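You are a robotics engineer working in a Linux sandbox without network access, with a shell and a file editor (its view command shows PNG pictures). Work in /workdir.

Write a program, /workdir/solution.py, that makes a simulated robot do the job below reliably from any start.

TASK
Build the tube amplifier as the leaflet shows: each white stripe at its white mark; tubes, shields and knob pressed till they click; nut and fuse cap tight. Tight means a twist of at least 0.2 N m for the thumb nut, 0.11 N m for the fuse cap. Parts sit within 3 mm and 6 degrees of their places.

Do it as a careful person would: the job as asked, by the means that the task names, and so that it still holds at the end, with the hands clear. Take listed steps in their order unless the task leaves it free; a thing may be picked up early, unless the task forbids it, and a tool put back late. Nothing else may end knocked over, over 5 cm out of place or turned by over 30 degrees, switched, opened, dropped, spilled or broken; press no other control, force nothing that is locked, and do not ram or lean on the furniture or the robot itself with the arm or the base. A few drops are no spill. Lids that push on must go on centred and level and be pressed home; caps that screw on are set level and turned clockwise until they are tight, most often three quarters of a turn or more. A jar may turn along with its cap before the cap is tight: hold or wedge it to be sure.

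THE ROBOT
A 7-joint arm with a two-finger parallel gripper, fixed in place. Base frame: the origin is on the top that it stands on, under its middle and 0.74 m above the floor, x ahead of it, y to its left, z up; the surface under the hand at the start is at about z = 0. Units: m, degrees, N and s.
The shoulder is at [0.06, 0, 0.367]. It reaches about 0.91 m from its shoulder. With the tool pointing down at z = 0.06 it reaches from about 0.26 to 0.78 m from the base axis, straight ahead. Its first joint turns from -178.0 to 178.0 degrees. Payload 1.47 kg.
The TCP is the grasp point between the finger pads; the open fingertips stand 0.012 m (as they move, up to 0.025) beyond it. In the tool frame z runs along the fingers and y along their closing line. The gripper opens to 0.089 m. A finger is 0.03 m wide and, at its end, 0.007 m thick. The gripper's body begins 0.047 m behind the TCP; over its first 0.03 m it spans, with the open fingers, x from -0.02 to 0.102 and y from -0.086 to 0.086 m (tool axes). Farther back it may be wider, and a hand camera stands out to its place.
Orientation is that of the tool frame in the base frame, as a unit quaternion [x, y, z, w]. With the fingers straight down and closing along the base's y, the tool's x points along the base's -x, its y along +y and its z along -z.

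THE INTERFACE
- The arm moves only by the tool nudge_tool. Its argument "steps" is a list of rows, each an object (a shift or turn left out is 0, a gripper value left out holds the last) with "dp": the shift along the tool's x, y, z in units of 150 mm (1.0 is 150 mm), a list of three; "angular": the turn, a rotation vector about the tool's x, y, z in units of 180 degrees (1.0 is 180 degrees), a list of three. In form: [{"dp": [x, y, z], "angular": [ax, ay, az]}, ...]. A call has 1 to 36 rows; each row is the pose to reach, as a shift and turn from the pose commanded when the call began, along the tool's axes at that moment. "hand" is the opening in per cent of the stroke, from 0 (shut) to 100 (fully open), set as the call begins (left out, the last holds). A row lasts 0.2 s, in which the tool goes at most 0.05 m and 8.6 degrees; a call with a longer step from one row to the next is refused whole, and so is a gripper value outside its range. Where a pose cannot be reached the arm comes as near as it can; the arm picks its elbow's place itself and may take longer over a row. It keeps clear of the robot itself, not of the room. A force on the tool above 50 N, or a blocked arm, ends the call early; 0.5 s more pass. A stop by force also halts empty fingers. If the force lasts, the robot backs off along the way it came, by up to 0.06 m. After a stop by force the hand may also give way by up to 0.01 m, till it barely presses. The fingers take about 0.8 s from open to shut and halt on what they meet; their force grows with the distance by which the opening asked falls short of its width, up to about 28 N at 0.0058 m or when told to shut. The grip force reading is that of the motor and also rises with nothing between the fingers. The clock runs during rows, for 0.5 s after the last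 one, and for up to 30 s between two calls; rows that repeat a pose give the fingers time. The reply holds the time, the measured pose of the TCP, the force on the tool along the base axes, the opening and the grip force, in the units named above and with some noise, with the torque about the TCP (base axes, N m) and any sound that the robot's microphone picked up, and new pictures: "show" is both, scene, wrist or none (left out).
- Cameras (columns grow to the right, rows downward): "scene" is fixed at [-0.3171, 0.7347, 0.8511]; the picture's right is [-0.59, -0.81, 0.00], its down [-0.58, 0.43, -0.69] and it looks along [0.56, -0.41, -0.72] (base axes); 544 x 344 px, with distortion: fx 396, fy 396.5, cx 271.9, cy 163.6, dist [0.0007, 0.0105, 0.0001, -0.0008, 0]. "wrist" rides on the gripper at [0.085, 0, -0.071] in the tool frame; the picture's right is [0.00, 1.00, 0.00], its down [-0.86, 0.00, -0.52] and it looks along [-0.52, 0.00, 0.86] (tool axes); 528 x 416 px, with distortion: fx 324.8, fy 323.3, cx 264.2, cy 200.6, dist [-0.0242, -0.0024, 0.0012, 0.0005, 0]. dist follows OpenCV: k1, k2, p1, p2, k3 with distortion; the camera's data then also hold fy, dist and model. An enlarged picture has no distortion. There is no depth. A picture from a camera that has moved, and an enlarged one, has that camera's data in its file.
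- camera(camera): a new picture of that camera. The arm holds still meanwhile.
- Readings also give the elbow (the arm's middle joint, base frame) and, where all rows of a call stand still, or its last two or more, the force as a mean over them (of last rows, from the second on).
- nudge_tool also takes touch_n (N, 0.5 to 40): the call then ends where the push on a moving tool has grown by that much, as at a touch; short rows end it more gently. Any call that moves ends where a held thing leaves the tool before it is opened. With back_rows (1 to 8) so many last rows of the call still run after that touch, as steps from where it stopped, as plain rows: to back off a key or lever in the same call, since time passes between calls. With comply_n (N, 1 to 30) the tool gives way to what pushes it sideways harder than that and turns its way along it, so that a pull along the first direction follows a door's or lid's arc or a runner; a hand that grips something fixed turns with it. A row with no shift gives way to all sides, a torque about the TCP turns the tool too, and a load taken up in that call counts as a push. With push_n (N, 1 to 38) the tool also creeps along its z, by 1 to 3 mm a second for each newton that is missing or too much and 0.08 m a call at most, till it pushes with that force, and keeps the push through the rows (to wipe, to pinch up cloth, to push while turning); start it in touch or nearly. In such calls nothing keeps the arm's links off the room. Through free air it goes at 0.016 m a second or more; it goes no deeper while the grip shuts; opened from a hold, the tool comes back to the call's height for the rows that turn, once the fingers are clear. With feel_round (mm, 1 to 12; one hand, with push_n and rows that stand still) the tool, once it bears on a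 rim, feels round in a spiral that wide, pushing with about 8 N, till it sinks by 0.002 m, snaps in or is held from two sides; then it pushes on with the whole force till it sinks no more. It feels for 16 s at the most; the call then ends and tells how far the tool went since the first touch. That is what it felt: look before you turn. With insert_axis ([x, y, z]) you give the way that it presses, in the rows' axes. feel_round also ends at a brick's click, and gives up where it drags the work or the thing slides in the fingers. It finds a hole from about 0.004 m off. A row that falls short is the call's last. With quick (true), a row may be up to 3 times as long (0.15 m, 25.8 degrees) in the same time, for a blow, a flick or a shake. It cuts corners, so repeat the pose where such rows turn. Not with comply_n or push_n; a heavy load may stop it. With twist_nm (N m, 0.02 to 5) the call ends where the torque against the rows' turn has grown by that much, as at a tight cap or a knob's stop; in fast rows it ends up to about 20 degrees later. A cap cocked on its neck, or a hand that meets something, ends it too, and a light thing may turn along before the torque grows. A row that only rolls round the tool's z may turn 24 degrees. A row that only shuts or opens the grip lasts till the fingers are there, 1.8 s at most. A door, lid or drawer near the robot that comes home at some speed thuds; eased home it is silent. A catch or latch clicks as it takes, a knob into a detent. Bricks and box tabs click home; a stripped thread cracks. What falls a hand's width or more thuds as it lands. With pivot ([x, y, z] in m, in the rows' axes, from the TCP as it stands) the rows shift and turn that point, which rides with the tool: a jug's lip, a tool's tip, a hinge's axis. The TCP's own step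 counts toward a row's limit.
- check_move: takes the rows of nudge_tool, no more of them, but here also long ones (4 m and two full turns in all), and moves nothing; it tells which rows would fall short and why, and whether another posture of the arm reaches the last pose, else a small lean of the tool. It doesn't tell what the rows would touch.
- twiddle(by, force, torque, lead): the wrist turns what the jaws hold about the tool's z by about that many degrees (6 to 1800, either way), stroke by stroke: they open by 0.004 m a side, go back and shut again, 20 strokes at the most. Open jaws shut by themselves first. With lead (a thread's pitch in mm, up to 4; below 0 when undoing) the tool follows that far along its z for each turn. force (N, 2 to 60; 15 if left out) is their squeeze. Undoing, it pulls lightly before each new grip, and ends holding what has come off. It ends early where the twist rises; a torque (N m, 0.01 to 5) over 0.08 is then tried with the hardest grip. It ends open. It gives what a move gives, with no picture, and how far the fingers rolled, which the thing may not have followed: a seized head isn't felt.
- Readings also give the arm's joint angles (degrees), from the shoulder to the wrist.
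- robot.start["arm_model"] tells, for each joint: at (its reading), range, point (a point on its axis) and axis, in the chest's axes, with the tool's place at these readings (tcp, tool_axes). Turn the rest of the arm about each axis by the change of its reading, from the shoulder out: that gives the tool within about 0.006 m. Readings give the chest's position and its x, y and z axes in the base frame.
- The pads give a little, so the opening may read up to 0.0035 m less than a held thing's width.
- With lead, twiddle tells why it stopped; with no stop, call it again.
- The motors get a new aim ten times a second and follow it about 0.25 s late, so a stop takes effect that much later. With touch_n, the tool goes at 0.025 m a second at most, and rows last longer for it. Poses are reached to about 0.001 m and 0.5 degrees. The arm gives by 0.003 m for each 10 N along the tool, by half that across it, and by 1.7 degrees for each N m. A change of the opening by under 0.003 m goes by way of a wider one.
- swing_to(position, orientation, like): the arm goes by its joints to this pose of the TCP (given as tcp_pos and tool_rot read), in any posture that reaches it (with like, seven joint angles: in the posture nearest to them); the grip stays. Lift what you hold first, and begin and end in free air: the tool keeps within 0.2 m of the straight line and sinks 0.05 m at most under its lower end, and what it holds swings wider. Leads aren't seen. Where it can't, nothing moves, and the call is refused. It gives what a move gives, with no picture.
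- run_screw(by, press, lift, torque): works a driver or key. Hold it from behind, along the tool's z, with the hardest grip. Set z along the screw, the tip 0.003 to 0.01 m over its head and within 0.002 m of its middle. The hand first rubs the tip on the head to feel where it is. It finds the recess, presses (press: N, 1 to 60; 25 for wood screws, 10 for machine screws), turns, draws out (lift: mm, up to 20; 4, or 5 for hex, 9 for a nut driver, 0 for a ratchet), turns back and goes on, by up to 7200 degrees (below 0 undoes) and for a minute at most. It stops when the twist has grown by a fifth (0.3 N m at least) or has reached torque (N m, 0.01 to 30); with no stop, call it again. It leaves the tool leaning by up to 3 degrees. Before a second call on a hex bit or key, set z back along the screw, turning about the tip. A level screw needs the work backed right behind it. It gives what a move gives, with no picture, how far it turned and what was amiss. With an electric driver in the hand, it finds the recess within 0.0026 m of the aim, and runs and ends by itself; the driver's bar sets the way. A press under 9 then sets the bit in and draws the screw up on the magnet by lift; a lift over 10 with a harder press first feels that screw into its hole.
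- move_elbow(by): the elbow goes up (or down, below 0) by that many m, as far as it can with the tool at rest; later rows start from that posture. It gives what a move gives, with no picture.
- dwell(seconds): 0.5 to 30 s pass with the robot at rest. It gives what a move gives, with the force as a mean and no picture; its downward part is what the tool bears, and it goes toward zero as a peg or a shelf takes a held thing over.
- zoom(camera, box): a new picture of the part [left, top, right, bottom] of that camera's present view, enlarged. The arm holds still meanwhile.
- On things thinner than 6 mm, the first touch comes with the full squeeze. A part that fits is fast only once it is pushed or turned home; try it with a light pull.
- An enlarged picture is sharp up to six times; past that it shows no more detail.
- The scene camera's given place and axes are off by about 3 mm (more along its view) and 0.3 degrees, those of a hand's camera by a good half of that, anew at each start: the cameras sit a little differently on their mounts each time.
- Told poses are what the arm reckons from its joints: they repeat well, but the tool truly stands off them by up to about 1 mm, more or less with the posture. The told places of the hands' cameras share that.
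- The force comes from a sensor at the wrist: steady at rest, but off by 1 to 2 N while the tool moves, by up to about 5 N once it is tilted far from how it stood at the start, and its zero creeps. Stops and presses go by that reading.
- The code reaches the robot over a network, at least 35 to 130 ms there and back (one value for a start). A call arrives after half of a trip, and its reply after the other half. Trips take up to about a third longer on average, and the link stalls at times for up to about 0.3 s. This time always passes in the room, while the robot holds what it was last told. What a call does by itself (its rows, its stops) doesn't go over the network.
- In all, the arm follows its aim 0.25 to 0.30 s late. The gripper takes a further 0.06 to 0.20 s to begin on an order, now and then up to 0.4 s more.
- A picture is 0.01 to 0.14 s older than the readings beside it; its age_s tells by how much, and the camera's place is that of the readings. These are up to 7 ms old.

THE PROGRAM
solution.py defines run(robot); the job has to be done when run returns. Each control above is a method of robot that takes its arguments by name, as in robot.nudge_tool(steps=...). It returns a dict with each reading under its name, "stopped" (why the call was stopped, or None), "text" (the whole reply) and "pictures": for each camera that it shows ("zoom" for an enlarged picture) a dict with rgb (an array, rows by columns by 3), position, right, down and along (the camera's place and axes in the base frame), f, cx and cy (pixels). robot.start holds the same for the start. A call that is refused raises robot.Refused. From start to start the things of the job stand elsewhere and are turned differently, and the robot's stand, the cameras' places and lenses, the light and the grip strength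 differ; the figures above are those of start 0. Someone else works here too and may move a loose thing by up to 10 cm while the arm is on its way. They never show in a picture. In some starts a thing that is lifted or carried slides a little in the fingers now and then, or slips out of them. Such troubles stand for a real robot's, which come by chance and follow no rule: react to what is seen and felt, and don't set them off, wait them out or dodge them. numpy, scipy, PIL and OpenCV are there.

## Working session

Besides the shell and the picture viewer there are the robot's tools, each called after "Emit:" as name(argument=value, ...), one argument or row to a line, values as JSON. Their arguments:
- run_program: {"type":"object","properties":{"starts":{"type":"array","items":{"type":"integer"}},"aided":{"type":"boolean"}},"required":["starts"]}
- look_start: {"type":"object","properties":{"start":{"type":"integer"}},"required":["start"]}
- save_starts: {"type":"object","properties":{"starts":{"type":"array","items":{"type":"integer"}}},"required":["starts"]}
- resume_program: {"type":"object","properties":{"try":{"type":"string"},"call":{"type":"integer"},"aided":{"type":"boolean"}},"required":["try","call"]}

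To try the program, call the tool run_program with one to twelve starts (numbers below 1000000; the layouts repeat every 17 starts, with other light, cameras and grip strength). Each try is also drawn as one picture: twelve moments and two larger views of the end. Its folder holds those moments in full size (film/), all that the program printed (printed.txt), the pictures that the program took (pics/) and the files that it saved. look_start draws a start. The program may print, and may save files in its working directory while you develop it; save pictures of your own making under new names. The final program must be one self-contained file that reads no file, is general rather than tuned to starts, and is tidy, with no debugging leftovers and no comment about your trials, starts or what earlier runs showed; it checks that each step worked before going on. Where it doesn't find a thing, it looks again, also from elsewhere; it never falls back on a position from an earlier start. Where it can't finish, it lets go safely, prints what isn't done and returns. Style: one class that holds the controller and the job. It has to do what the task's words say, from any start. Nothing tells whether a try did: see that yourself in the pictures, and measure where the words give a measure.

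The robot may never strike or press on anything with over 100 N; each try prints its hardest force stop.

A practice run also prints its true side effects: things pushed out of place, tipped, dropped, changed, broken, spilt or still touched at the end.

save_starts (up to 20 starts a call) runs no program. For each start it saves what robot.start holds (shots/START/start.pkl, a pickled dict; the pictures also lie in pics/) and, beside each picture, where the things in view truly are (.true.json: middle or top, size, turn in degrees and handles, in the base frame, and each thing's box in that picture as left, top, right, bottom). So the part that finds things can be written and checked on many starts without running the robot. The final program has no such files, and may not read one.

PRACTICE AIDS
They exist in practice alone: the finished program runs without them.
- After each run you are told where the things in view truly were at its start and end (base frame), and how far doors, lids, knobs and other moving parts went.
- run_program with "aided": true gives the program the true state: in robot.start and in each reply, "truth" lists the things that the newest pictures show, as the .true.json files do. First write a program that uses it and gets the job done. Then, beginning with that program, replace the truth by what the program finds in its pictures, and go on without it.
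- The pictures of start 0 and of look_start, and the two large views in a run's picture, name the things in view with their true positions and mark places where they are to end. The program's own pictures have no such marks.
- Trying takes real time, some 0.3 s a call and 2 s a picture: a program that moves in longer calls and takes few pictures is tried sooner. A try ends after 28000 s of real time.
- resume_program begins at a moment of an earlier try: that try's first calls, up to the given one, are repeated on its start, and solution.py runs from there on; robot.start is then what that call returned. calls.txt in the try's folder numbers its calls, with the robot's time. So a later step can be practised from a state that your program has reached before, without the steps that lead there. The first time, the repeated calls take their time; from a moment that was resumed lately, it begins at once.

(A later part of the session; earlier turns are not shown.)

```bash
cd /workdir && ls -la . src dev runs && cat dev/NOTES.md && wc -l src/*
```

```text
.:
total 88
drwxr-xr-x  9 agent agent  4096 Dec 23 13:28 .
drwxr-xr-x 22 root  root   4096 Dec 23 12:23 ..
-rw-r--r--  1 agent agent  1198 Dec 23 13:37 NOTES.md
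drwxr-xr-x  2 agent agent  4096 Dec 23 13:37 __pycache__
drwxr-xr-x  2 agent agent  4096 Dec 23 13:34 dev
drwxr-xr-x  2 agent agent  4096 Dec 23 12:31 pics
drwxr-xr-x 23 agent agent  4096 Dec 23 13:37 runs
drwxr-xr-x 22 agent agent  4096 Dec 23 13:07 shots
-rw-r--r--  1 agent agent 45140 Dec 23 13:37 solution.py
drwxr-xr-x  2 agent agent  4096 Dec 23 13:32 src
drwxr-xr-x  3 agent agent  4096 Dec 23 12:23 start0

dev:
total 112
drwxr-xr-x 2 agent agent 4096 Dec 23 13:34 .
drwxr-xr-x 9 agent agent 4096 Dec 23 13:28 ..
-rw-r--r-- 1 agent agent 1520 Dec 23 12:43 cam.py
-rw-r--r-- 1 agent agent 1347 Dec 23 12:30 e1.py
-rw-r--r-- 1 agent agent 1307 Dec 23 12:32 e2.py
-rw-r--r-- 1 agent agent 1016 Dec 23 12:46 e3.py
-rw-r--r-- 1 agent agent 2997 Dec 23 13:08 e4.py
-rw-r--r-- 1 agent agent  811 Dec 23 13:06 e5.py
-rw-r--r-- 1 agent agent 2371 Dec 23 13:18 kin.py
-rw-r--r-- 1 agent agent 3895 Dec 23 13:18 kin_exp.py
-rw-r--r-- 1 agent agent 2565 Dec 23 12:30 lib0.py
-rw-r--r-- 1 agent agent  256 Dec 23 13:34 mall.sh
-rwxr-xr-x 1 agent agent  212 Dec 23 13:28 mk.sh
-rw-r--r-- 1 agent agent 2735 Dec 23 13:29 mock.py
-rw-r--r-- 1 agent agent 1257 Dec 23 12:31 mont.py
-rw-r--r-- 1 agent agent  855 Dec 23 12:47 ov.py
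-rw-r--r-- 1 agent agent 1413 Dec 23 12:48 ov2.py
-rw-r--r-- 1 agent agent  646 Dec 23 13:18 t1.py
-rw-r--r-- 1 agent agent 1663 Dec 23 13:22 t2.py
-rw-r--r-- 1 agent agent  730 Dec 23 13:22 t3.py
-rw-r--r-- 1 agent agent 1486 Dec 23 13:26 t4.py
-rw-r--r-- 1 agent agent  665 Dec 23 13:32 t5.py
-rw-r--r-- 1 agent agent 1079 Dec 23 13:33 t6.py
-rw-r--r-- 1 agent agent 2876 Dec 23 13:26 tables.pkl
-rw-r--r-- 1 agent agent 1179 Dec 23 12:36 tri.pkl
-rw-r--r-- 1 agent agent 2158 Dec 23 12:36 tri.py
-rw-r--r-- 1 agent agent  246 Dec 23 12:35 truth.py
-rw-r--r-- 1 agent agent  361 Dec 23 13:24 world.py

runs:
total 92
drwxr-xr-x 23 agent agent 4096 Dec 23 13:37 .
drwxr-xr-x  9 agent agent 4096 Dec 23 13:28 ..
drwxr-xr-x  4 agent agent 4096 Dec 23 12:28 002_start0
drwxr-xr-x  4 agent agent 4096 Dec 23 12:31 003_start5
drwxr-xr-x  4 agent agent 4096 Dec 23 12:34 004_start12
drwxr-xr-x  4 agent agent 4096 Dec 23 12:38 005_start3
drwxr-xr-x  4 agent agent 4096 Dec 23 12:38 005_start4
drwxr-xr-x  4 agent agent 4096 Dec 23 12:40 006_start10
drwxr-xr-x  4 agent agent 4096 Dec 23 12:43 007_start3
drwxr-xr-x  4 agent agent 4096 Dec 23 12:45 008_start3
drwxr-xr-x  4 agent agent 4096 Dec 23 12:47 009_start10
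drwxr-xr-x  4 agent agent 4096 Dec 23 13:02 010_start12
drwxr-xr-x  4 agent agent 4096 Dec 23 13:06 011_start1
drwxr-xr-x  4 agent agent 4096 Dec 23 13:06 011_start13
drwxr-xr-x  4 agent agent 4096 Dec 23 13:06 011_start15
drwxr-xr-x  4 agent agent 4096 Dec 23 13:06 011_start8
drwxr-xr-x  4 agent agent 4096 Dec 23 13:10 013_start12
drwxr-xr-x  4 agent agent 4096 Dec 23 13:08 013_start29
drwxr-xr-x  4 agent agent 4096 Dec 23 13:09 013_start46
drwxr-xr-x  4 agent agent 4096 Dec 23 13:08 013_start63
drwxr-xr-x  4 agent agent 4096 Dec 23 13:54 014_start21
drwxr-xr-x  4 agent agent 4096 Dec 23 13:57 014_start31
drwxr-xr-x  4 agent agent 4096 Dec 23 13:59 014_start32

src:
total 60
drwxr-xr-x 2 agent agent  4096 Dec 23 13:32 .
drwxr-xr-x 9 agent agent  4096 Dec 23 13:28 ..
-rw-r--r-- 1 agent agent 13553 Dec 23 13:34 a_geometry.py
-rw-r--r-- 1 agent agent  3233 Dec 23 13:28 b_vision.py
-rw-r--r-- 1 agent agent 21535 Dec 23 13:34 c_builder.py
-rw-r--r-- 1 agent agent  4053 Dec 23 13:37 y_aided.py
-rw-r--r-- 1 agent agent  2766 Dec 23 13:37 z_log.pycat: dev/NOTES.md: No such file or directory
```

```bash
cd /workdir && cat src/a_geometry.py src/b_vision.py
```

```text
"""Build the tube amplifier: cover, thumb nut, fuse, fuse cap, knob, tubes and shields.

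Things are found by fitting their edges to the pictures. Grasps and routes are chosen with a
sphere model of the arm. Poses are 4 x 4 frames; lengths are in metres, angles in degrees.
A part's frame lies at its foot, with z along its axis and x toward its white stripe.
"""
import itertools
from types import SimpleNamespace as Record

import cv2
import numpy as np
from scipy.spatial.transform import Rotation

SHOULDER = np.array([.06, 0, .367])
UP = np.array([0, 0, 1.])
STROKE = .089
PLAY = .012
HOVER = .09
TABLE = (.98, .82)

# width: between the pads; tips: fingertip height over the foot; mounts: places on the deck;
# mouth and home: height of the foot where it first meets its mount, and when seated;
# repeat: the turn after which the part fits again (0: any).
PARTS = {
    'cover': Record(width=.056, depth=.070, height=.058, tips=.030, repeat=180,
                    mounts=[(.0837, .036)], mouth=.104, home=.050),
    'thumb nut': Record(width=.027, height=.014, tips=.003, repeat=0, tight=.2,
                        mounts=[(.0837, .036)], mouth=.119, home=.108),
    'fuse': Record(width=.006, height=.032, tips=.020, repeat=0,
                   mounts=[(.0477, -.0458)], mouth=.068, home=.052),
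    'fuse cap': Record(width=.026, height=.025, tips=.009, repeat=0, tight=.11,
                       mounts=[(.0477, -.0458)], mouth=.0696, home=.0625),
    'knob': Record(width=.031, height=.018, tips=.004, repeat=360, mark=90,
                   mounts=[(.106, -.0455)], mouth=.064, home=.053),
    'tall tube': Record(width=.036, height=.101, tips=.056, repeat=360, mark=-90,
                        mounts=[(-.014, .042), (-.0865, .042)], mouth=.063, home=.0515),
    'short tube': Record(width=.031, height=.073, tips=.038, repeat=360, mark=-90,
                         mounts=[(-.014, -.036), (-.0865, -.036)], mouth=.063, home=.0515),
    'shield': Record(width=.039, height=.078, tips=.048, repeat=0,
                     mounts=[(-.014, -.036), (-.0865, -.036)], mouth=.1245, home=.050),
}


# ---------------------------------------------------------------- frames

def turn(axis, degrees):
    """A turn about 'x', 'y' or 'z'. An array of angles gives a stack of frames."""
    angle = np.radians(degrees)
    frame = np.zeros(np.shape(angle) + (4, 4)) + np.eye(4)
    i, j = {'x': (1, 2), 'y': (2, 0), 'z': (0, 1)}[axis]
    frame[..., i, i] = frame[..., j, j] = np.cos(angle)
    frame[..., j, i], frame[..., i, j] = np.sin(angle), -np.sin(angle)
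    return frame


def shift(x=0, y=0, z=0):
    offset = np.stack(np.broadcast_arrays(x, y, z), -1)
    frame = np.zeros(offset.shape[:-1] + (4, 4)) + np.eye(4)
    frame[..., :3, 3] = offset
    return frame


def spin(vector):
    """The frame of a rotation vector in radians."""
    frame = np.zeros(np.shape(vector)[:-1] + (4, 4)) + np.eye(4)
    frame[..., :3, :3] = Rotation.from_rotvec(vector).as_matrix()
    return frame


def rotation_vector(frame):
    return Rotation.from_matrix(frame[..., :3, :3]).as_rotvec()


def moved(frame, offset):
    """The frame shifted along the base axes."""
    return shift(*np.moveaxis(np.asarray(offset), -1, 0)) @ frame


def inverse(frame):
    return np.linalg.inv(frame)


def apply(frame, points):
    return np.asarray(points) @ np.swapaxes(frame[..., :3, :3], -1, -2) + frame[..., None, :3, 3]


def length(vectors):
    return np.linalg.norm(vectors, axis=-1)


def unit(vectors):
    return vectors / (length(vectors)[..., None] + 1e-12)


def dot(a, b):
    return (a * b).sum(-1)


def heading(vectors):
    return np.degrees(np.arctan2(vectors[..., 1], vectors[..., 0]))


def wrap(degrees):
    return (degrees + 180) % 360 - 180


def is_upright(frame):
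    return frame[2, 2] > .7


def middle(thing):
    height = PARTS[thing.kind].height if thing.kind in PARTS else .018
    return apply(thing.frame, [height / 2 * UP])[0]


def apart(first, second):
    """How far the points of a hand-sized thing lie apart between two frames."""
    probes = [[0, 0, 0], [0, 0, .06], [.04, 0, 0]]
    return length(apply(first, probes) - apply(second, probes)).max()


def line(start, goal, count=30):
    """Frames from start to goal along a straight line, turning evenly."""
    share = np.linspace(0, 1, count)[:, None]
    frames = start @ spin(share * rotation_vector(inverse(start) @ goal))
    frames[:, :3, 3] = start[:3, 3] + share * (goal - start)[:3, 3]
    return frames


def arc(start, goal, turns, bulge):
    """Frames from start to goal round the shoulder, with `turns` extra turns of the wrist."""
    def describe(frame):
        bearing = heading(frame[:3, 3] - SHOULDER)
        local = turn('z', -bearing) @ moved(frame, -SHOULDER)
        lean = unit(np.cross(-UP, local[:3, 2])) * np.arccos(np.clip(-local[2, 2], -1, 1))
        return np.array([bearing, local[0, 3], local[2, 3], *lean,
                         heading((spin(-lean) @ local)[:3, 0])])

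    first, last = describe(start), describe(goal)
    last[6] = first[6] + wrap(last[6] - first[6]) + 360 * turns
    share = np.linspace(0, 1, 50)
    way = first + share[:, None] * (last - first)
    radius = way[:, 1] + bulge * np.sin(np.pi * share)
    return moved(turn('z', way[:, 0]) @ shift(radius, 0, way[:, 2]) @ spin(way[:, 3:6])
                 @ turn('z', way[:, 6]) @ turn('x', 180), SHOULDER)


# ---------------------------------------------------------------- solids and the arm's model

def prism(frame, size_x, size_y, low, high, corner=0., margin=.012):
    """An upright solid in `frame`; `margin` is the room that the arm likes to leave round it."""
    return Record(into=inverse(frame @ shift(z=(low + high) / 2)), corner=corner, margin=margin,
                  half=np.array([size_x / 2 - corner, size_y / 2 - corner, (high - low) / 2]))


def cylinder(frame, width, low, high, margin=.012):
    return prism(frame, width, width, low, high, width / 2, margin)


def distance(points, solid):
    """Signed distance of points from a solid."""
    x, y, z = np.moveaxis(np.abs(apply(solid.into, points)) - solid.half, -1, 0)
    flat = np.hypot(np.maximum(x, 0), np.maximum(y, 0)) + np.minimum(np.maximum(x, y), 0)
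    flat -= solid.corner
    return np.hypot(np.maximum(flat, 0), np.maximum(z, 0)) + np.minimum(np.maximum(flat, z), 0)


def fingertip(opening):
    """How far the fingertips stand beyond the TCP."""
    return np.sqrt(.055 ** 2 - (opening / 2 - .009) ** 2) - .0299


def hand_spheres(opening):
    """The hand as rows of x, y, z and radius in the tool frame."""
    tip, inner = fingertip(opening), opening / 2
    spheres = [(-.04, 0, -.095, .018), (-.04, 0, -.122, .018), (.091, 0, -.078, .022),
               (.091, 0, -.097, .022), (.05, 0, -.125, .014), (.07, 0, -.11, .014),
               (0, 0, -.072, .025), (0, 0, -.17, .045), (0, 0, -.21, .045), (0, 0, -.25, .05)]
    for side in (-1, 1):
        for back, thick in ((0, .007), (.01, .008), (.02, .013), (.03, .015), (.04, .018),
                            (.05, .026), (.061, .034)):
            spheres += [(x, side * (inner + thick), tip - back, 0) for x in (-.015, 0, .015)]
        spheres += [(x, side * inner, tip - back, 0) for x in (-.015, .015) for back in (0, .02)]
        spheres += [(0, side * (inner + .031), z, .016) for z in (-.057, -.08)]
        spheres += [(0, side * .03, -.072, .025), (0, side * .016, -.105, .038),
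                    (0, side * .016, -.135, .038)]
    return np.array(spheres)


def arm_posture(tools):
    """The elbow-up posture for a stack of tool frames: its strain and the links' spheres."""
    axis = tools[:, :3, 2]
    flange = tools[:, :3, 3] - .247 * axis - SHOULDER
    upper, fore = np.hypot(.0525, .293), np.hypot(.0775, .3425)
    hinge = unit(np.cross(UP, flange))
    for _ in range(10):
        wrist = flange + .076 * unit(np.cross(hinge, axis))
        side, span = unit(np.cross(UP, wrist)), length(wrist)
        outward = np.cross(side, UP)
        fold = np.arccos(np.clip((span ** 2 - upper ** 2 - fore ** 2) / (2 * upper * fore), -1, 1))
        pitch = (np.arctan2(dot(wrist, outward), wrist[:, 2])
                 - np.arctan2(fore * np.sin(fold), upper + fore * np.cos(fold)))
        slope = (pitch + fold + np.arctan2(.0775, .3425))[:, None]
        forearm = np.sin(slope) * outward + np.cos(slope) * UP
        hinge = unit(hinge + unit(np.cross(forearm, axis) + .45 * side))
    elbow = upper * (np.sin(pitch)[:, None] * outward + np.cos(pitch)[:, None] * UP)
    bend = np.degrees(fold) + 22.9
    twist = np.degrees(np.arccos(np.clip(dot(hinge, side), -1, 1)))
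    roll = np.degrees(np.arccos(np.clip(-dot(hinge, tools[:, :3, 1]), -1, 1)))
    strain = (twist / 70) ** 2
    for value, easy, limit in ((bend, 162, 177), (-bend, -65, -40), (twist, 80, 115),
                               (roll, 145, 169), (-length(wrist[:, :2]), -.11, -.06)):
        share = np.maximum(value - easy, 0) / (limit - easy)
        strain = strain + np.where(share < 1, 3 * share ** 2, np.inf)
    links = [(wrist, .05), ((wrist + flange) / 2, .055), (elbow, .07), (elbow - .06 * side, .06)]
    links += [(wrist - back * forearm - aside * hinge, .045) for back, aside in
              ((0, .055), (.06, .06), (.12, .04), (.18, 0), (.25, 0), (.32, 0))]
    trunk = [(0 * side, .062), (.06 * side, .06), (.3 * elbow + .04 * side, .055),
             (.6 * elbow, .055)]

    def stack(spheres):
        return np.stack([c for c, _ in spheres], 1) + SHOULDER, np.array([r for _, r in spheres])

    return strain, stack(links), stack(trunk)


def risk(tools, spheres, solids):
    """What it costs to hold the tool at each of these frames; infinite where it cannot be."""
    shape, tools = tools.shape[:-2], tools.reshape(-1, 4, 4)
    cost, (links, link_radii), (trunk, trunk_radii) = arm_posture(tools)
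    hand = apply(tools, spheres[:, :3])
    big = spheres[:, 3] > 0

    def penalty(gap, margin):
        return np.where(gap > .0015, 6 * np.maximum(1 - gap / margin, 0) ** 2, np.inf)

    gaps = length(hand[:, big, None] - trunk[:, None]) - spheres[big, 3, None] - trunk_radii
    cost += penalty(gaps.min((1, 2)) - .005, .02)
    for solid in solids:
        near = np.isfinite(cost) & (distance(tools[:, :3, 3], solid) < .35)
        gap = (distance(hand[near], solid) - spheres[:, 3]).min(1, initial=1)
        cost[near] += penalty(gap, solid.margin)
        gap = (distance(links, solid) - link_radii).min(1)
        cost += penalty(gap, .04)
    return cost.reshape(shape)


def way_out(tools):
    """The steepest way up that keeps a part between the open pads."""
    closing = tools[..., :3, 1]
    return unit(UP - closing * closing[..., 2:])


def grasp_options(spec, frame):
    """Tool frames in the part's frame, by yaw and by style, and what each of them costs."""
    yaws = np.arange(0, 360, 90 if hasattr(spec, 'depth') else 10)
    if is_upright(frame):
        tilts = np.array([0, 8, -8, 16, -16, 25, -25, 35, -35])
        angles = np.radians(np.abs(tilts))
        heights, bites = spec.tips + .012 * np.cos(angles) + .015 * np.sin(angles), .012
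        costs = (tilts / 16) ** 2
    else:
        slants = np.array([45, 55, 65, 78, 90, 105, 120])
        tilts, shares, bites = map(np.ravel, np.meshgrid(np.r_[slants, -slants],
                                                         (.68, .5, .32), (.012, .005)))
        heights = shares * spec.height
        costs = (tilts / 70) ** 2 + 3 * (.68 - shares) + 2 * (bites < .01)
    grasps = (turn('z', yaws)[:, None] @ shift(z=heights) @ turn('x', 180) @ turn('y', tilts)
              @ shift(z=bites - fingertip(spec.width)))
    tools, hand = frame @ grasps, hand_spheres(spec.width + PLAY)
    tips = np.vstack([hand, hand_spheres(spec.width)])
    lift = np.maximum(.003 - apply(tools, tips[tips[:, 2] > .01, :3])[..., 2].min(-1), 0)
    grasps = inverse(frame) @ moved(tools, lift[..., None] * way_out(tools))
    body = hand[hand[:, 3] > 0]
    room = distance(apply(grasps, body[:, :3]), cylinder(np.eye(4), spec.width, 0, spec.height))
    good = ((room - body[:, 3]).min(-1) > .003) & (lift < bites - .003 + .25 * bites)
    good &= (tools[..., 2, 2] < -.6) & (np.abs(tools[..., 2, 1]) < .55)
    return yaws, grasps, np.where(good, costs + 12 * tools[..., 2, 1] ** 2, np.inf)


def station_risk(tools, spec, solids, rise, costs=0.):
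    """Adds the risk of coming down to a part, or leaving it, at each of these tool frames."""
    worst = np.where(np.isfinite(costs), np.zeros(tools.shape[:-2]), np.inf)
    for height, play in ((0, PLAY), (0, 0), (.015, PLAY), (.035, PLAY), (.06, PLAY), (rise, PLAY)):
        left = np.isfinite(worst)
        if left.any():
            raised = moved(tools[left], height * way_out(tools[left]))
            worst[left] = np.maximum(worst[left],
                                     risk(raised, hand_spheres(spec.width + play), solids))
    return costs + worst


def stroke_cost(costs):
    """What screwing adds at each yaw: it needs a wide free run, most of it still ahead."""
    free = costs < costs.min(0) + 4
    ahead, behind = (np.cumprod([np.roll(free, sense * k, 0) for k in range(33)], 0).sum(0) * 10
                     for sense in (1, -1))
    return 300 / np.clip(ahead + behind - 20, 1, 320) + 60 / (ahead + 1)


STAND = [prism(shift(.0025, .0485), .283, .361, .06, .104, margin=.015),
         cylinder(shift(.06), .14, 0, .115), cylinder(shift(.06), .11, .1, .33, margin=.02),
         cylinder(shift(-.095, .17), .075, .1, 2, margin=.03)]


# ---------------------------------------------------------------- pictures

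CAMERA = shift(.085, 0, -.071) @ turn('y', -31.17) @ turn('z', 90)


def project(view, points):
    """Pixel places of points, and their depths."""
    x, y, depth = np.moveaxis(apply(view.into, points), -1, 0)
    depth = np.maximum(depth, 1e-3)
    return np.stack([x, y], -1) / depth[..., None] * view.focal + view.centre, depth


def sample(image, pixels, outside=0.):
    """The image's values at these pixel places."""
    flat = pixels.reshape(-1, 2).astype(np.float32)
    grid = np.resize(flat, (len(flat) // 1000 + 1, 1000, 2))
    values = cv2.remap(image, grid, None, cv2.INTER_LINEAR, borderValue=(outside,) * 4)
    values = values.reshape((-1,) + image.shape[2:])[:len(flat)]
    return values.reshape(pixels.shape[:-1] + image.shape[2:])


def make_view(picture):
    """A picture without distortion, with its camera's frame."""
    focal = np.array([picture['f'], picture.get('fy', picture['f'])])
    centre = np.array([picture['cx'], picture['cy']])
    rgb = np.asarray(picture['rgb'], np.float32)
    if picture.get('dist') is not None:
        matrix = np.array([[focal[0], 0, centre[0]], [0, focal[1], centre[1]], [0, 0, 1]])
        rgb = cv2.undistort(rgb, matrix, np.array(picture['dist'], float))
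    frame = shift(*picture['position'])
    frame[:3, :3] = Rotation.from_matrix(
        np.column_stack([picture[key] for key in ('right', 'down', 'along')])).as_matrix()
    return Record(rgb=rgb, told=frame, frame=frame, into=inverse(frame), focal=focal,
                  centre=centre, size=np.array(rgb.shape[1::-1]), hand=[])


def blocked(points, eye, solids):
    """Which points are hidden from the eye."""
    steps = np.geomspace(.002, .3, 36)[:, None, None]
    way = eye - points
    rays = points + np.minimum(steps, length(way)[:, None] - .03) * unit(way)
    hidden = np.zeros(len(points), bool)
    for solid in solids:
        hidden |= (distance(rays, solid) < -.0005).any(0)
    return hidden


def find_table(views, chassis):
    """The frame of the table top, which carries the chassis near its middle."""
    step = .005
    ticks = np.arange(-120, 121) * step
    grid = np.stack([*np.meshgrid(ticks, ticks), np.zeros((len(ticks),) * 2)], -1)
    warmth = [cv2.GaussianBlur(view.rgb @ np.float32([1, 1, -2]), (0, 0), 1) for view in views]
    best = (-np.inf, None)
    for yaw in range(-36, 37):
        frame, profiles = chassis @ turn('z', yaw), np.zeros((2, len(ticks) - 4))
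        for view, image in zip(views, warmth):
            top = sample(image, project(view, apply(frame, grid))[0], np.nan)
            for profile, part in zip(profiles, (top, top.T)):
                profile += np.nan_to_num(part[:, :-4] - part[:, 4:]).clip(-30, 30).sum(0)
        score, middle = 0, []
        for profile, size in zip(profiles, TABLE):
            span = round(size / step)
            centres = ticks[2:-2 - span] + size / 2
            fit = np.where(np.abs(centres) < .1, profile[span:] - profile[:-span], -np.inf)
            score += fit.max()
            middle.append(centres[fit.argmax()])
        best = max(best, (score, frame @ shift(*middle)), key=lambda entry: entry[0])
    return best[1]
```

```bash
cd /workdir && cat src/c_builder.py
```

```text
# ---------------------------------------------------------------- the controller and the job

class AmplifierBuilder:
    """Holds what is known of the table, drives the arm and works through the leaflet."""

    def __init__(self, robot):
        self.robot = robot
        self.chassis = self.table = self.leaflet = None
        self.loose, self.fitted = [], []
        self.held = self.grip = None
        self.clicked = False
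        self.correction = np.eye(4)
        self.read(robot.start)

    # ------------------------------------------------------------ the arm

    def read(self, reply):
        self.reply = reply
        self.tool = shift(*reply['tcp_pos'])
        self.tool[:3, :3] = Rotation.from_quat(reply['tool_rot']).as_matrix()
        self.clicked |= any(text.startswith('heard') and 'snap' in text
                            for text in reply['text'].splitlines())

    @staticmethod
    def rows(origin, frames):
        return [{'dp': (step[:3, 3] / .15).tolist(),
                 'angular': (rotation_vector(step) / np.pi).tolist()}
                for step in inverse(origin) @ frames]

    @staticmethod
    def pace(path, stride, angle):
        """Frames along the path that lie at most a stride and an angle apart."""
        steps = inverse(path[:-1]) @ path[1:]
        effort = np.maximum(length(steps[:, :3, 3]) / stride,
                            np.degrees(length(rotation_vector(steps))) / angle) + 1e-9
        total = np.r_[0, np.cumsum(effort)]
        places = np.interp(np.linspace(0, total[-1], int(total[-1]) + 2)[1:], total,
                           np.arange(len(path)))
        index = np.minimum(places.astype(int), len(steps) - 1)
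        share = (places - index)[:, None]
        return (path[index] @ shift(*(share * steps[index, :3, 3]).T)
                @ spin(share * rotation_vector(steps[index])))

    def follow(self, path, stride=.04, angle=8, **options):
        """Move along a path that begins at the tool. Returns why it stopped, or None."""
        frames, origin = self.pace(path, stride, angle), self.tool
        for batch in np.array_split(frames, (len(frames) + 35) // 36):
            self.read(self.robot.nudge_tool(steps=self.rows(origin, batch), **options))
            origin = batch[-1]
            if self.held and self.reply['opening'] < .3 * PARTS[self.held.kind].width:
                self.held = None
                raise RuntimeError('it slipped out of the fingers')
            if self.reply['stopped']:
                return self.reply['stopped']
        return None

    def move(self, goal, stride=.03, **options):
        return self.follow(line(self.tool, goal, 2), stride, **options)

    def settle(self, goal, tolerance=.0005):
        for _ in range(3):
            if apart(self.tool, goal) < tolerance:
                break
            self.move(goal, .02)
        if apart(self.tool, goal) > .004:
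            raise RuntimeError('the arm did not get there')

    def fingers(self, opening):
        if opening > 0:
            self.held = None
        share = float(np.clip(100 * opening / STROKE, 0, 100))
        self.read(self.robot.nudge_tool(steps=[{}], hand=share))

    # ------------------------------------------------------------ the surroundings

    @staticmethod
    def solid_of(thing):
        if thing.kind in ('block', 'holder'):
            size, height = {'block': (.044, .014), 'holder': (.124, .018)}[thing.kind]
            return prism(thing.frame, size, size, 0, height, margin=.004)
        spec = PARTS[thing.kind]
        if thing.kind == 'cover':
            return prism(thing.frame, spec.width, spec.depth, 0, spec.height)
        return cylinder(thing.frame, spec.width, 0, spec.height)

    def surroundings(self, *without):
        solids = STAND + [self.solid_of(thing) for thing in self.loose + self.fitted
                          if not any(thing is other for other in without)]
        solids += [prism(self.table, *TABLE, -.1, 0, margin=.002),
                   prism(self.table @ shift(x=TABLE[0] / 2 + .51), 1, 3, -1, 2, margin=.025),
                   prism(self.table @ shift(y=TABLE[1] / 2 + .51), 3, 1, -1, 2, margin=.025),
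                   prism(self.chassis, .294, .164, 0, .051, margin=.003),
                   prism(self.chassis @ shift(.0837, .036), .048, .063, 0, .104, margin=.002),
                   cylinder(self.chassis @ shift(.0837, .036), .006, 0, .119, margin=.002)]
        if self.leaflet is not None:
            card = self.leaflet @ shift(y=-.094) @ turn('x', -28)
            solids += [prism(card @ shift(y=.01), .42, .02, 0, .3, margin=.02),
                       prism(self.leaflet, .42, .19, 0, .004, margin=.004)]
        return solids

    def spheres(self):
        """The hand as it is now, with what it holds."""
        spheres = hand_spheres(self.reply['opening'])
        if self.held:
            spec = PARTS[self.held.kind]
            radius = np.hypot(spec.width, getattr(spec, 'depth', 0)) / 2
            centres = apply(self.grip, [[0, 0, z] for z in np.linspace(.008, spec.height - .008, 4)])
            spheres = np.vstack([spheres, np.c_[centres, np.full(4, radius)]])
        return spheres

    def route(self, start, goal, spheres):
        """The safest short way: up, round the shoulder and down. None where there is none."""
        solids = [Record(**{**vars(solid), 'margin': .035})
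                  for solid in self.surroundings(self.held)]
        ends = risk(np.array([start, goal]), spheres, solids).clip(max=20).max()
        best, lowest = None, np.inf
        for rise, bulge, turns in itertools.product((0, .04, .08, .13, .19), (0, .08), (0, 1, -1)):
            height = max(start[2, 3], goal[2, 3]) + rise
            above = [moved(end, (height - end[2, 3]) * UP) for end in (start, goal)]
            path = np.concatenate([line(start, above[0], 6), arc(*above, turns, bulge),
                                   line(above[1], goal, 6)])
            effort = 5 * (rise + bulge) + abs(turns)
            if effort >= lowest:
                continue
            away = length(path[:, :3, 3] - start[:3, 3]) > .02
            away |= length(path[:, :3, 0] - start[:3, 0]) > .2
            cost = effort + max(risk(path, spheres, solids)[away].max(initial=0) - ends, 0)
            if cost < lowest:
                best, lowest = path, cost
        return best

    def reachable(self, path):
        """Whether the arm itself says that it can follow the path from where it is."""
        frames = self.pace(np.concatenate([self.tool[None], path]), .04, 8)
        frames = frames[np.linspace(0, len(frames) - 1, min(len(frames), 36)).round().astype(int)]
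        try:
            answer = self.robot.check_move(steps=self.rows(self.tool, frames))
        except self.robot.Refused:
            return True
        return 'would fall short' not in answer['text']

    def travel(self, goal):
        path = self.route(self.tool, goal, self.spheres())
        if path is None or self.follow(path) or apart(self.tool, goal) > .015:
            raise RuntimeError('the way is not free')

    # ------------------------------------------------------------ looking

    def picture(self, camera='wrist', point=None, size=None):
        """A whole picture, or one enlarged to show `size` round a point."""
        if point is None:
            reply = self.robot.camera(camera=camera)
        else:
            lens = Record(**{**vars(self.lens), 'into': inverse(self.tool @ CAMERA)})
            pixel, depth = project(lens, [point])
            half = lens.size / 2 * np.clip(size / depth * lens.focal[0] / lens.size[1], 1 / 6, .99)
            middle = np.clip(pixel[0], half + .1, lens.size - half - .1)
            reply = self.robot.zoom(camera=camera, box=[*map(float, middle - half),
                                                        *map(float, middle + half)])
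        view = make_view(reply['pictures'][camera if point is None else 'zoom'])
        if camera == 'wrist':
            view.frame = view.told @ self.correction
            view.into = inverse(view.frame)
        return view

    def look_at(self, point, reach, slants=(22, 32), side=None, spread=40, without=None):
        """Bring the hand camera to a free place from which it sees the point.

        The camera stands `reach` away, toward the heading `side` where one is given.
        """
        yaw, slant, lean = map(np.ravel, np.meshgrid(np.arange(0, 360, 15.), slants,
                                                     (-25, -12, 0, 12, 25, 40)))
        outward = turn('z', heading(point - SHOULDER))
        tools = outward @ turn('y', -lean) @ inverse(outward) @ turn('z', yaw) @ turn('x', 180)
        sights = (turn('z', yaw) @ turn('y', slant))[:, :3, 2]
        eyes = point + reach * sights
        tools = moved(tools, eyes - (tools @ CAMERA)[:, :3, 3])
        seen = apply(inverse(tools @ CAMERA), [point])[:, 0]
        off_axis = np.degrees(np.arccos(unit(seen)[:, 2]))
        solids = [Record(**{**vars(solid), 'margin': .03}) for solid in self.surroundings()]
        cost = risk(tools, self.spheres(), solids) + (off_axis / 20) ** 2 + (lean / 40) ** 2
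        cost += np.degrees(length(rotation_vector(inverse(self.tool) @ tools))) / 120
        cost[(off_axis > 26) | (seen[:, 1] > .3 * seen[:, 2])] = np.inf
        if side is not None:
            cost += 3 * (wrap(yaw - side) / spread) ** 2
        covers = self.surroundings(without)
        for index in np.argsort(cost)[:40]:
            if np.isfinite(cost[index]) and not blocked(point[None], eyes[index], covers)[0]:
                path = self.route(self.tool, tools[index], self.spheres())
                if path is not None and self.reachable(path):
                    return not self.follow(path)
        return False

    # ------------------------------------------------------------ taking and placing

    def taking_costs(self, part, solids):
        spec = PARTS[part.kind]
        yaws, grasps, costs = grasp_options(spec, part.frame)
        return yaws, grasps, station_risk(part.frame @ grasps, spec, solids, HOVER, costs)

    def plans(self, part, targets, mounting):
        """Ways to take the part to one of the target frames, the best first."""
        spec, solids = PARTS[part.kind], self.surroundings(part)
        yaws, grasps, taking = self.taking_costs(part, solids)
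        upright = is_upright(targets[0])
        if upright:
            taking[grasps[..., 2, 2] > .02] = np.inf
        styles = [style for style in np.argsort(taking.min(0))[:14]
                  if np.isfinite(taking[:, style].min())]
        grasps, taking = grasps[:, styles], taking[:, styles]
        if upright and not mounting:
            grasps = turn('z', yaws - yaws[taking.argmin(0)][:, None]).swapaxes(0, 1) @ grasps[
                taking.argmin(0), np.arange(len(styles))]
            taking = np.where(taking == taking.min(0), taking, np.inf)
        repeat = (spec.repeat if mounting else 0) if upright else 360
        rise = spec.mouth - spec.home + .06 if mounting else HOVER
        needed = np.where(np.isfinite(taking) | (repeat < 360), 0., np.inf)
        placing = np.array([station_risk(target @ grasps, spec, solids, rise, needed)
                            for target in targets])
        if mounting and hasattr(spec, 'tight'):
            placing += stroke_cost(placing[0])
        fits = (yaws[:, None] - yaws) % (repeat or 10) == 0
        costs = np.where(fits[..., None], taking[:, None] + placing[:, None], np.inf)
        while costs.size and np.isfinite(costs.min()):
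            which, first, second, style = np.unravel_index(costs.argmin(), costs.shape)
            yield Record(grasp=grasps[first, style], rise=rise, cost=costs.min(),
                         turn=turn('z', yaws[second] - yaws[first]), target=targets[which])
            alike = [np.abs(wrap(yaws - yaws[index])) < 25 for index in (first, second)]
            costs[which, alike[0][:, None] & alike[1], style] = np.inf

    def choose(self, part, targets, mounting=False, limit=np.inf):
        """The best plan that the arm can follow from where it is, or None."""
        spheres = hand_spheres(PARTS[part.kind].width + PLAY)
        self.fingers(PARTS[part.kind].width + PLAY)
        for plan in itertools.islice(self.plans(part, targets, mounting), 25):
            if plan.cost > limit:
                break
            take, place = part.frame @ plan.grasp, plan.target @ plan.turn @ plan.grasp
            over = moved(take, HOVER * way_out(take)), moved(place, plan.rise * way_out(place))
            there = self.route(self.tool, over[0], spheres)
            across = None if there is None else self.route(*over, spheres)
            if across is not None and self.reachable(np.vstack([there, [take], across, [place]])):
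                return plan
        return None

    def free_spots(self, part, count):
        """Roomy places on the table, within easy reach."""
        ticks = np.arange(-.4, .41, .04)
        spots = apply(self.table, [[x, .8 * y, 0] for x in ticks for y in ticks])
        room = np.min([distance(spots + height * UP, solid) for solid in self.surroundings(part)
                       if solid.margin > .002 for height in (.003, .08)], 0)
        radius = length((spots - SHOULDER)[:, :2])
        worth = np.minimum(room, .13) - np.maximum(np.abs(radius - .42) - .1, 0) / 2
        chosen = []
        while len(chosen) < count and (worth.max() > .05 or not chosen):
            chosen.append(spots[worth.argmax()])
            worth[length(spots - chosen[-1]) < .09] = -1
        return chosen

    def make_room(self, part):
        """Set aside the neighbour that is most in the way. Returns whether there was one."""
        def cost_without(thing):
            return self.taking_costs(part, self.surroundings(part, thing))[2].min()

        near = [thing for thing in self.loose if thing is not part and thing.kind in PARTS
                and length(middle(thing) - middle(part)) < .13]
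        worst = min(near, key=cost_without, default=None)
        if worst is None or not cost_without(worst) + 3 < cost_without(None):
            return False
        self.inspect(worst)
        return self.set_aside(worst)

    def set_aside(self, part):
        """Stand the part on a free spot, or else lay it there in a handier way."""
        spots = self.free_spots(part, 5)
        stood = [shift(*spot) for spot in spots]
        lying = moved(part.frame, middle(part) * [-1, -1, 0])
        laid = [shift(*spot) @ turn('z', heading(spot - SHOULDER) - heading(lying[:3, 2]) + angle)
                @ lying for spot in spots[:2] for angle in (-110, -70, 70, 110)]
        plan = self.choose(part, stood, limit=np.inf if is_upright(part.frame) else 10)
        if plan is None and not is_upright(part.frame):
            plan = self.choose(part, laid, limit=14)
        if plan is None:
            return False
        if self.take(part, plan):
            self.travel(moved(plan.target @ plan.turn, HOVER * UP) @ inverse(self.grip))
            self.check_grip()
            self.put_down(plan.target @ plan.turn)
        return True

    def put_down(self, target):
        part, rest = self.held, target @ inverse(self.grip)
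        self.move(moved(rest, .01 * UP))
        self.settle(moved(rest, .005 * UP))
        self.move(moved(rest, -.006 * UP), .001, touch_n=2.5)
        part.frame = self.tool @ self.grip
        part.frame[2, 3] = target[2, 3]
        self.let_go()

    def take(self, part, plan):
        """Pick the part up. Returns False, with an empty hand, where it has moved meanwhile."""
        spec, before = PARTS[part.kind], part.frame
        take = part.frame @ plan.grasp
        self.travel(moved(take, HOVER * way_out(take)))
        self.check_place(part)
        if apart(part.frame, before) > .005:
            return False
        take = part.frame @ plan.grasp
        out = way_out(take)
        overlap = spec.height - spec.tips if is_upright(part.frame) else spec.width
        self.move(moved(take, (overlap + .01) * out))
        self.settle(moved(take, (overlap + .006) * out), .001)
        if self.move(take, .005, touch_n=5) and apart(self.tool, take) > .003:
            raise RuntimeError('the fingers met something')
        self.settle(take, .001)
        self.fingers(0)
        if not -.0055 < self.reply['opening'] - spec.width < .003 or self.reply['opening'] < .002:
            raise RuntimeError('the fingers did not close on it')
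        self.held, self.grip = part, inverse(self.tool) @ part.frame
        self.grip[1, 3] -= apply(self.grip, [inverse(self.grip)[:3, 3] * UP])[0, 1]
        self.move(moved(self.tool, .02 * out), .008)
        self.move(moved(take, HOVER * out))
        return True

    def let_go(self, play=.012):
        """Open the fingers a little and draw them up and away."""
        self.fingers(self.reply['opening'] + play)
        self.move(moved(self.tool, .07 * way_out(self.tool)), .02)

    def height_over(self, target):
        """How far the held part's foot is above the target."""
        return (self.tool @ self.grip)[2, 3] - target[2, 3]

    def downward(self):
        return (-UP @ self.tool[:3, :3]).tolist()

    def insert(self, part, target):
        """Lower the held part into its mount, feeling for the opening where it catches."""
        spec = PARTS[part.kind]
        mouth = spec.mouth - spec.home
        home = target @ inverse(self.grip)
        self.move(moved(home, (mouth + .012) * UP))
        self.settle(moved(home, (mouth + .006) * UP))
        self.settle(moved(home, (mouth + .003) * UP))
        self.clicked = False
        for _ in range(3):
            left = self.height_over(target)
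            self.move(moved(self.tool, -(left + .002) * UP), .002 if left < .03 else .004, touch_n=4)
            if self.clicked or self.height_over(target) < .002 or hasattr(spec, 'tight'):
                return
            self.read(self.robot.nudge_tool(steps=[{}] * 3, push_n=8, feel_round=3,
                                            insert_axis=self.downward()))
            if self.clicked or self.height_over(target) < .002:
                return
        raise RuntimeError('it does not go in')

    def screw(self, part, target):
        """Turn the held nut or cap clockwise, stroke by stroke, until it is tight."""
        spec, solids = PARTS[part.kind], self.surroundings(part)
        axis = shift(*target[:2, 3])
        yaws = np.arange(0, 361, 5.)
        low = moved(self.tool, -self.height_over(target) * UP)

        def free_turn(sense):
            tools = axis @ turn('z', sense * yaws) @ inverse(axis) @ np.array([[self.tool], [low]])
            costs = risk(tools, hand_spheres(spec.width + .008), solids).max(0)
            return yaws[np.argmax(np.r_[costs[1:] > max(5, costs[0] + 1), True])]

        def rolled(angle, sink=0.):
            share = np.linspace(0, 1, 40)
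            return (shift(z=-sink * share) @ axis @ turn('z', angle * share) @ inverse(axis)
                    @ self.tool)

        ahead, back = free_turn(-1), free_turn(1)
        stroke, turned = ahead, 0
        while turned < 3600:
            self.move(moved(self.tool, -.0012 * UP))
            stopped = self.follow(rolled(-stroke, stroke / 360 * .001), twist_nm=1.2 * spec.tight)
            turned += stroke
            if stopped:
                return
            self.fingers(spec.width + .008)
            stroke = ahead + back
            self.follow(rolled(stroke))
            self.fingers(0)
        raise RuntimeError('it does not get tight')

    def mount_frame(self, kind, mount):
        spec = PARTS[kind]
        return self.chassis @ shift(*mount, spec.home) @ turn('z', getattr(spec, 'mark', 0))

    def fit(self, kind, mount):
        spec = PARTS[kind]
        part = self.locate(kind)
        for _ in range(7):
            if is_upright(part.frame):
                targets = [self.mount_frame(kind, mount)]
                plan = self.choose(part, targets, True, 16)
                if plan is None and not self.make_room(part) and not self.set_aside(part):
                    raise RuntimeError('there is no way to take it')
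                if plan is not None and self.take(part, plan):
                    break
            elif not self.set_aside(part) and not self.make_room(part):
                raise RuntimeError('there is no way to take it')
            self.inspect(part)
        else:
            raise RuntimeError('there is no way to bring it there')
        self.travel(moved(self.mount_frame(kind, mount) @ plan.turn, plan.rise * UP)
                    @ inverse(self.grip))
        self.check_grip()
        self.check_chassis(mount)
        target = self.mount_frame(kind, mount) @ plan.turn
        self.insert(part, target)
        if hasattr(spec, 'tight'):
            self.screw(part, target)
        self.let_go()
        part.frame = target
        self.loose = [thing for thing in self.loose if thing is not part]
        self.fitted.append(part)

    def build(self):
        self.survey()
        for kind, spec in PARTS.items():
            for mount in spec.mounts:
                try:
                    self.fit(kind, mount)
                except RuntimeError as trouble:
                    print(f'{kind}: {trouble}')
                    if self.held:
                        return
                    self.move(moved(self.tool, .08 * UP))


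def run(robot):
    AmplifierBuilder(robot).build()
```

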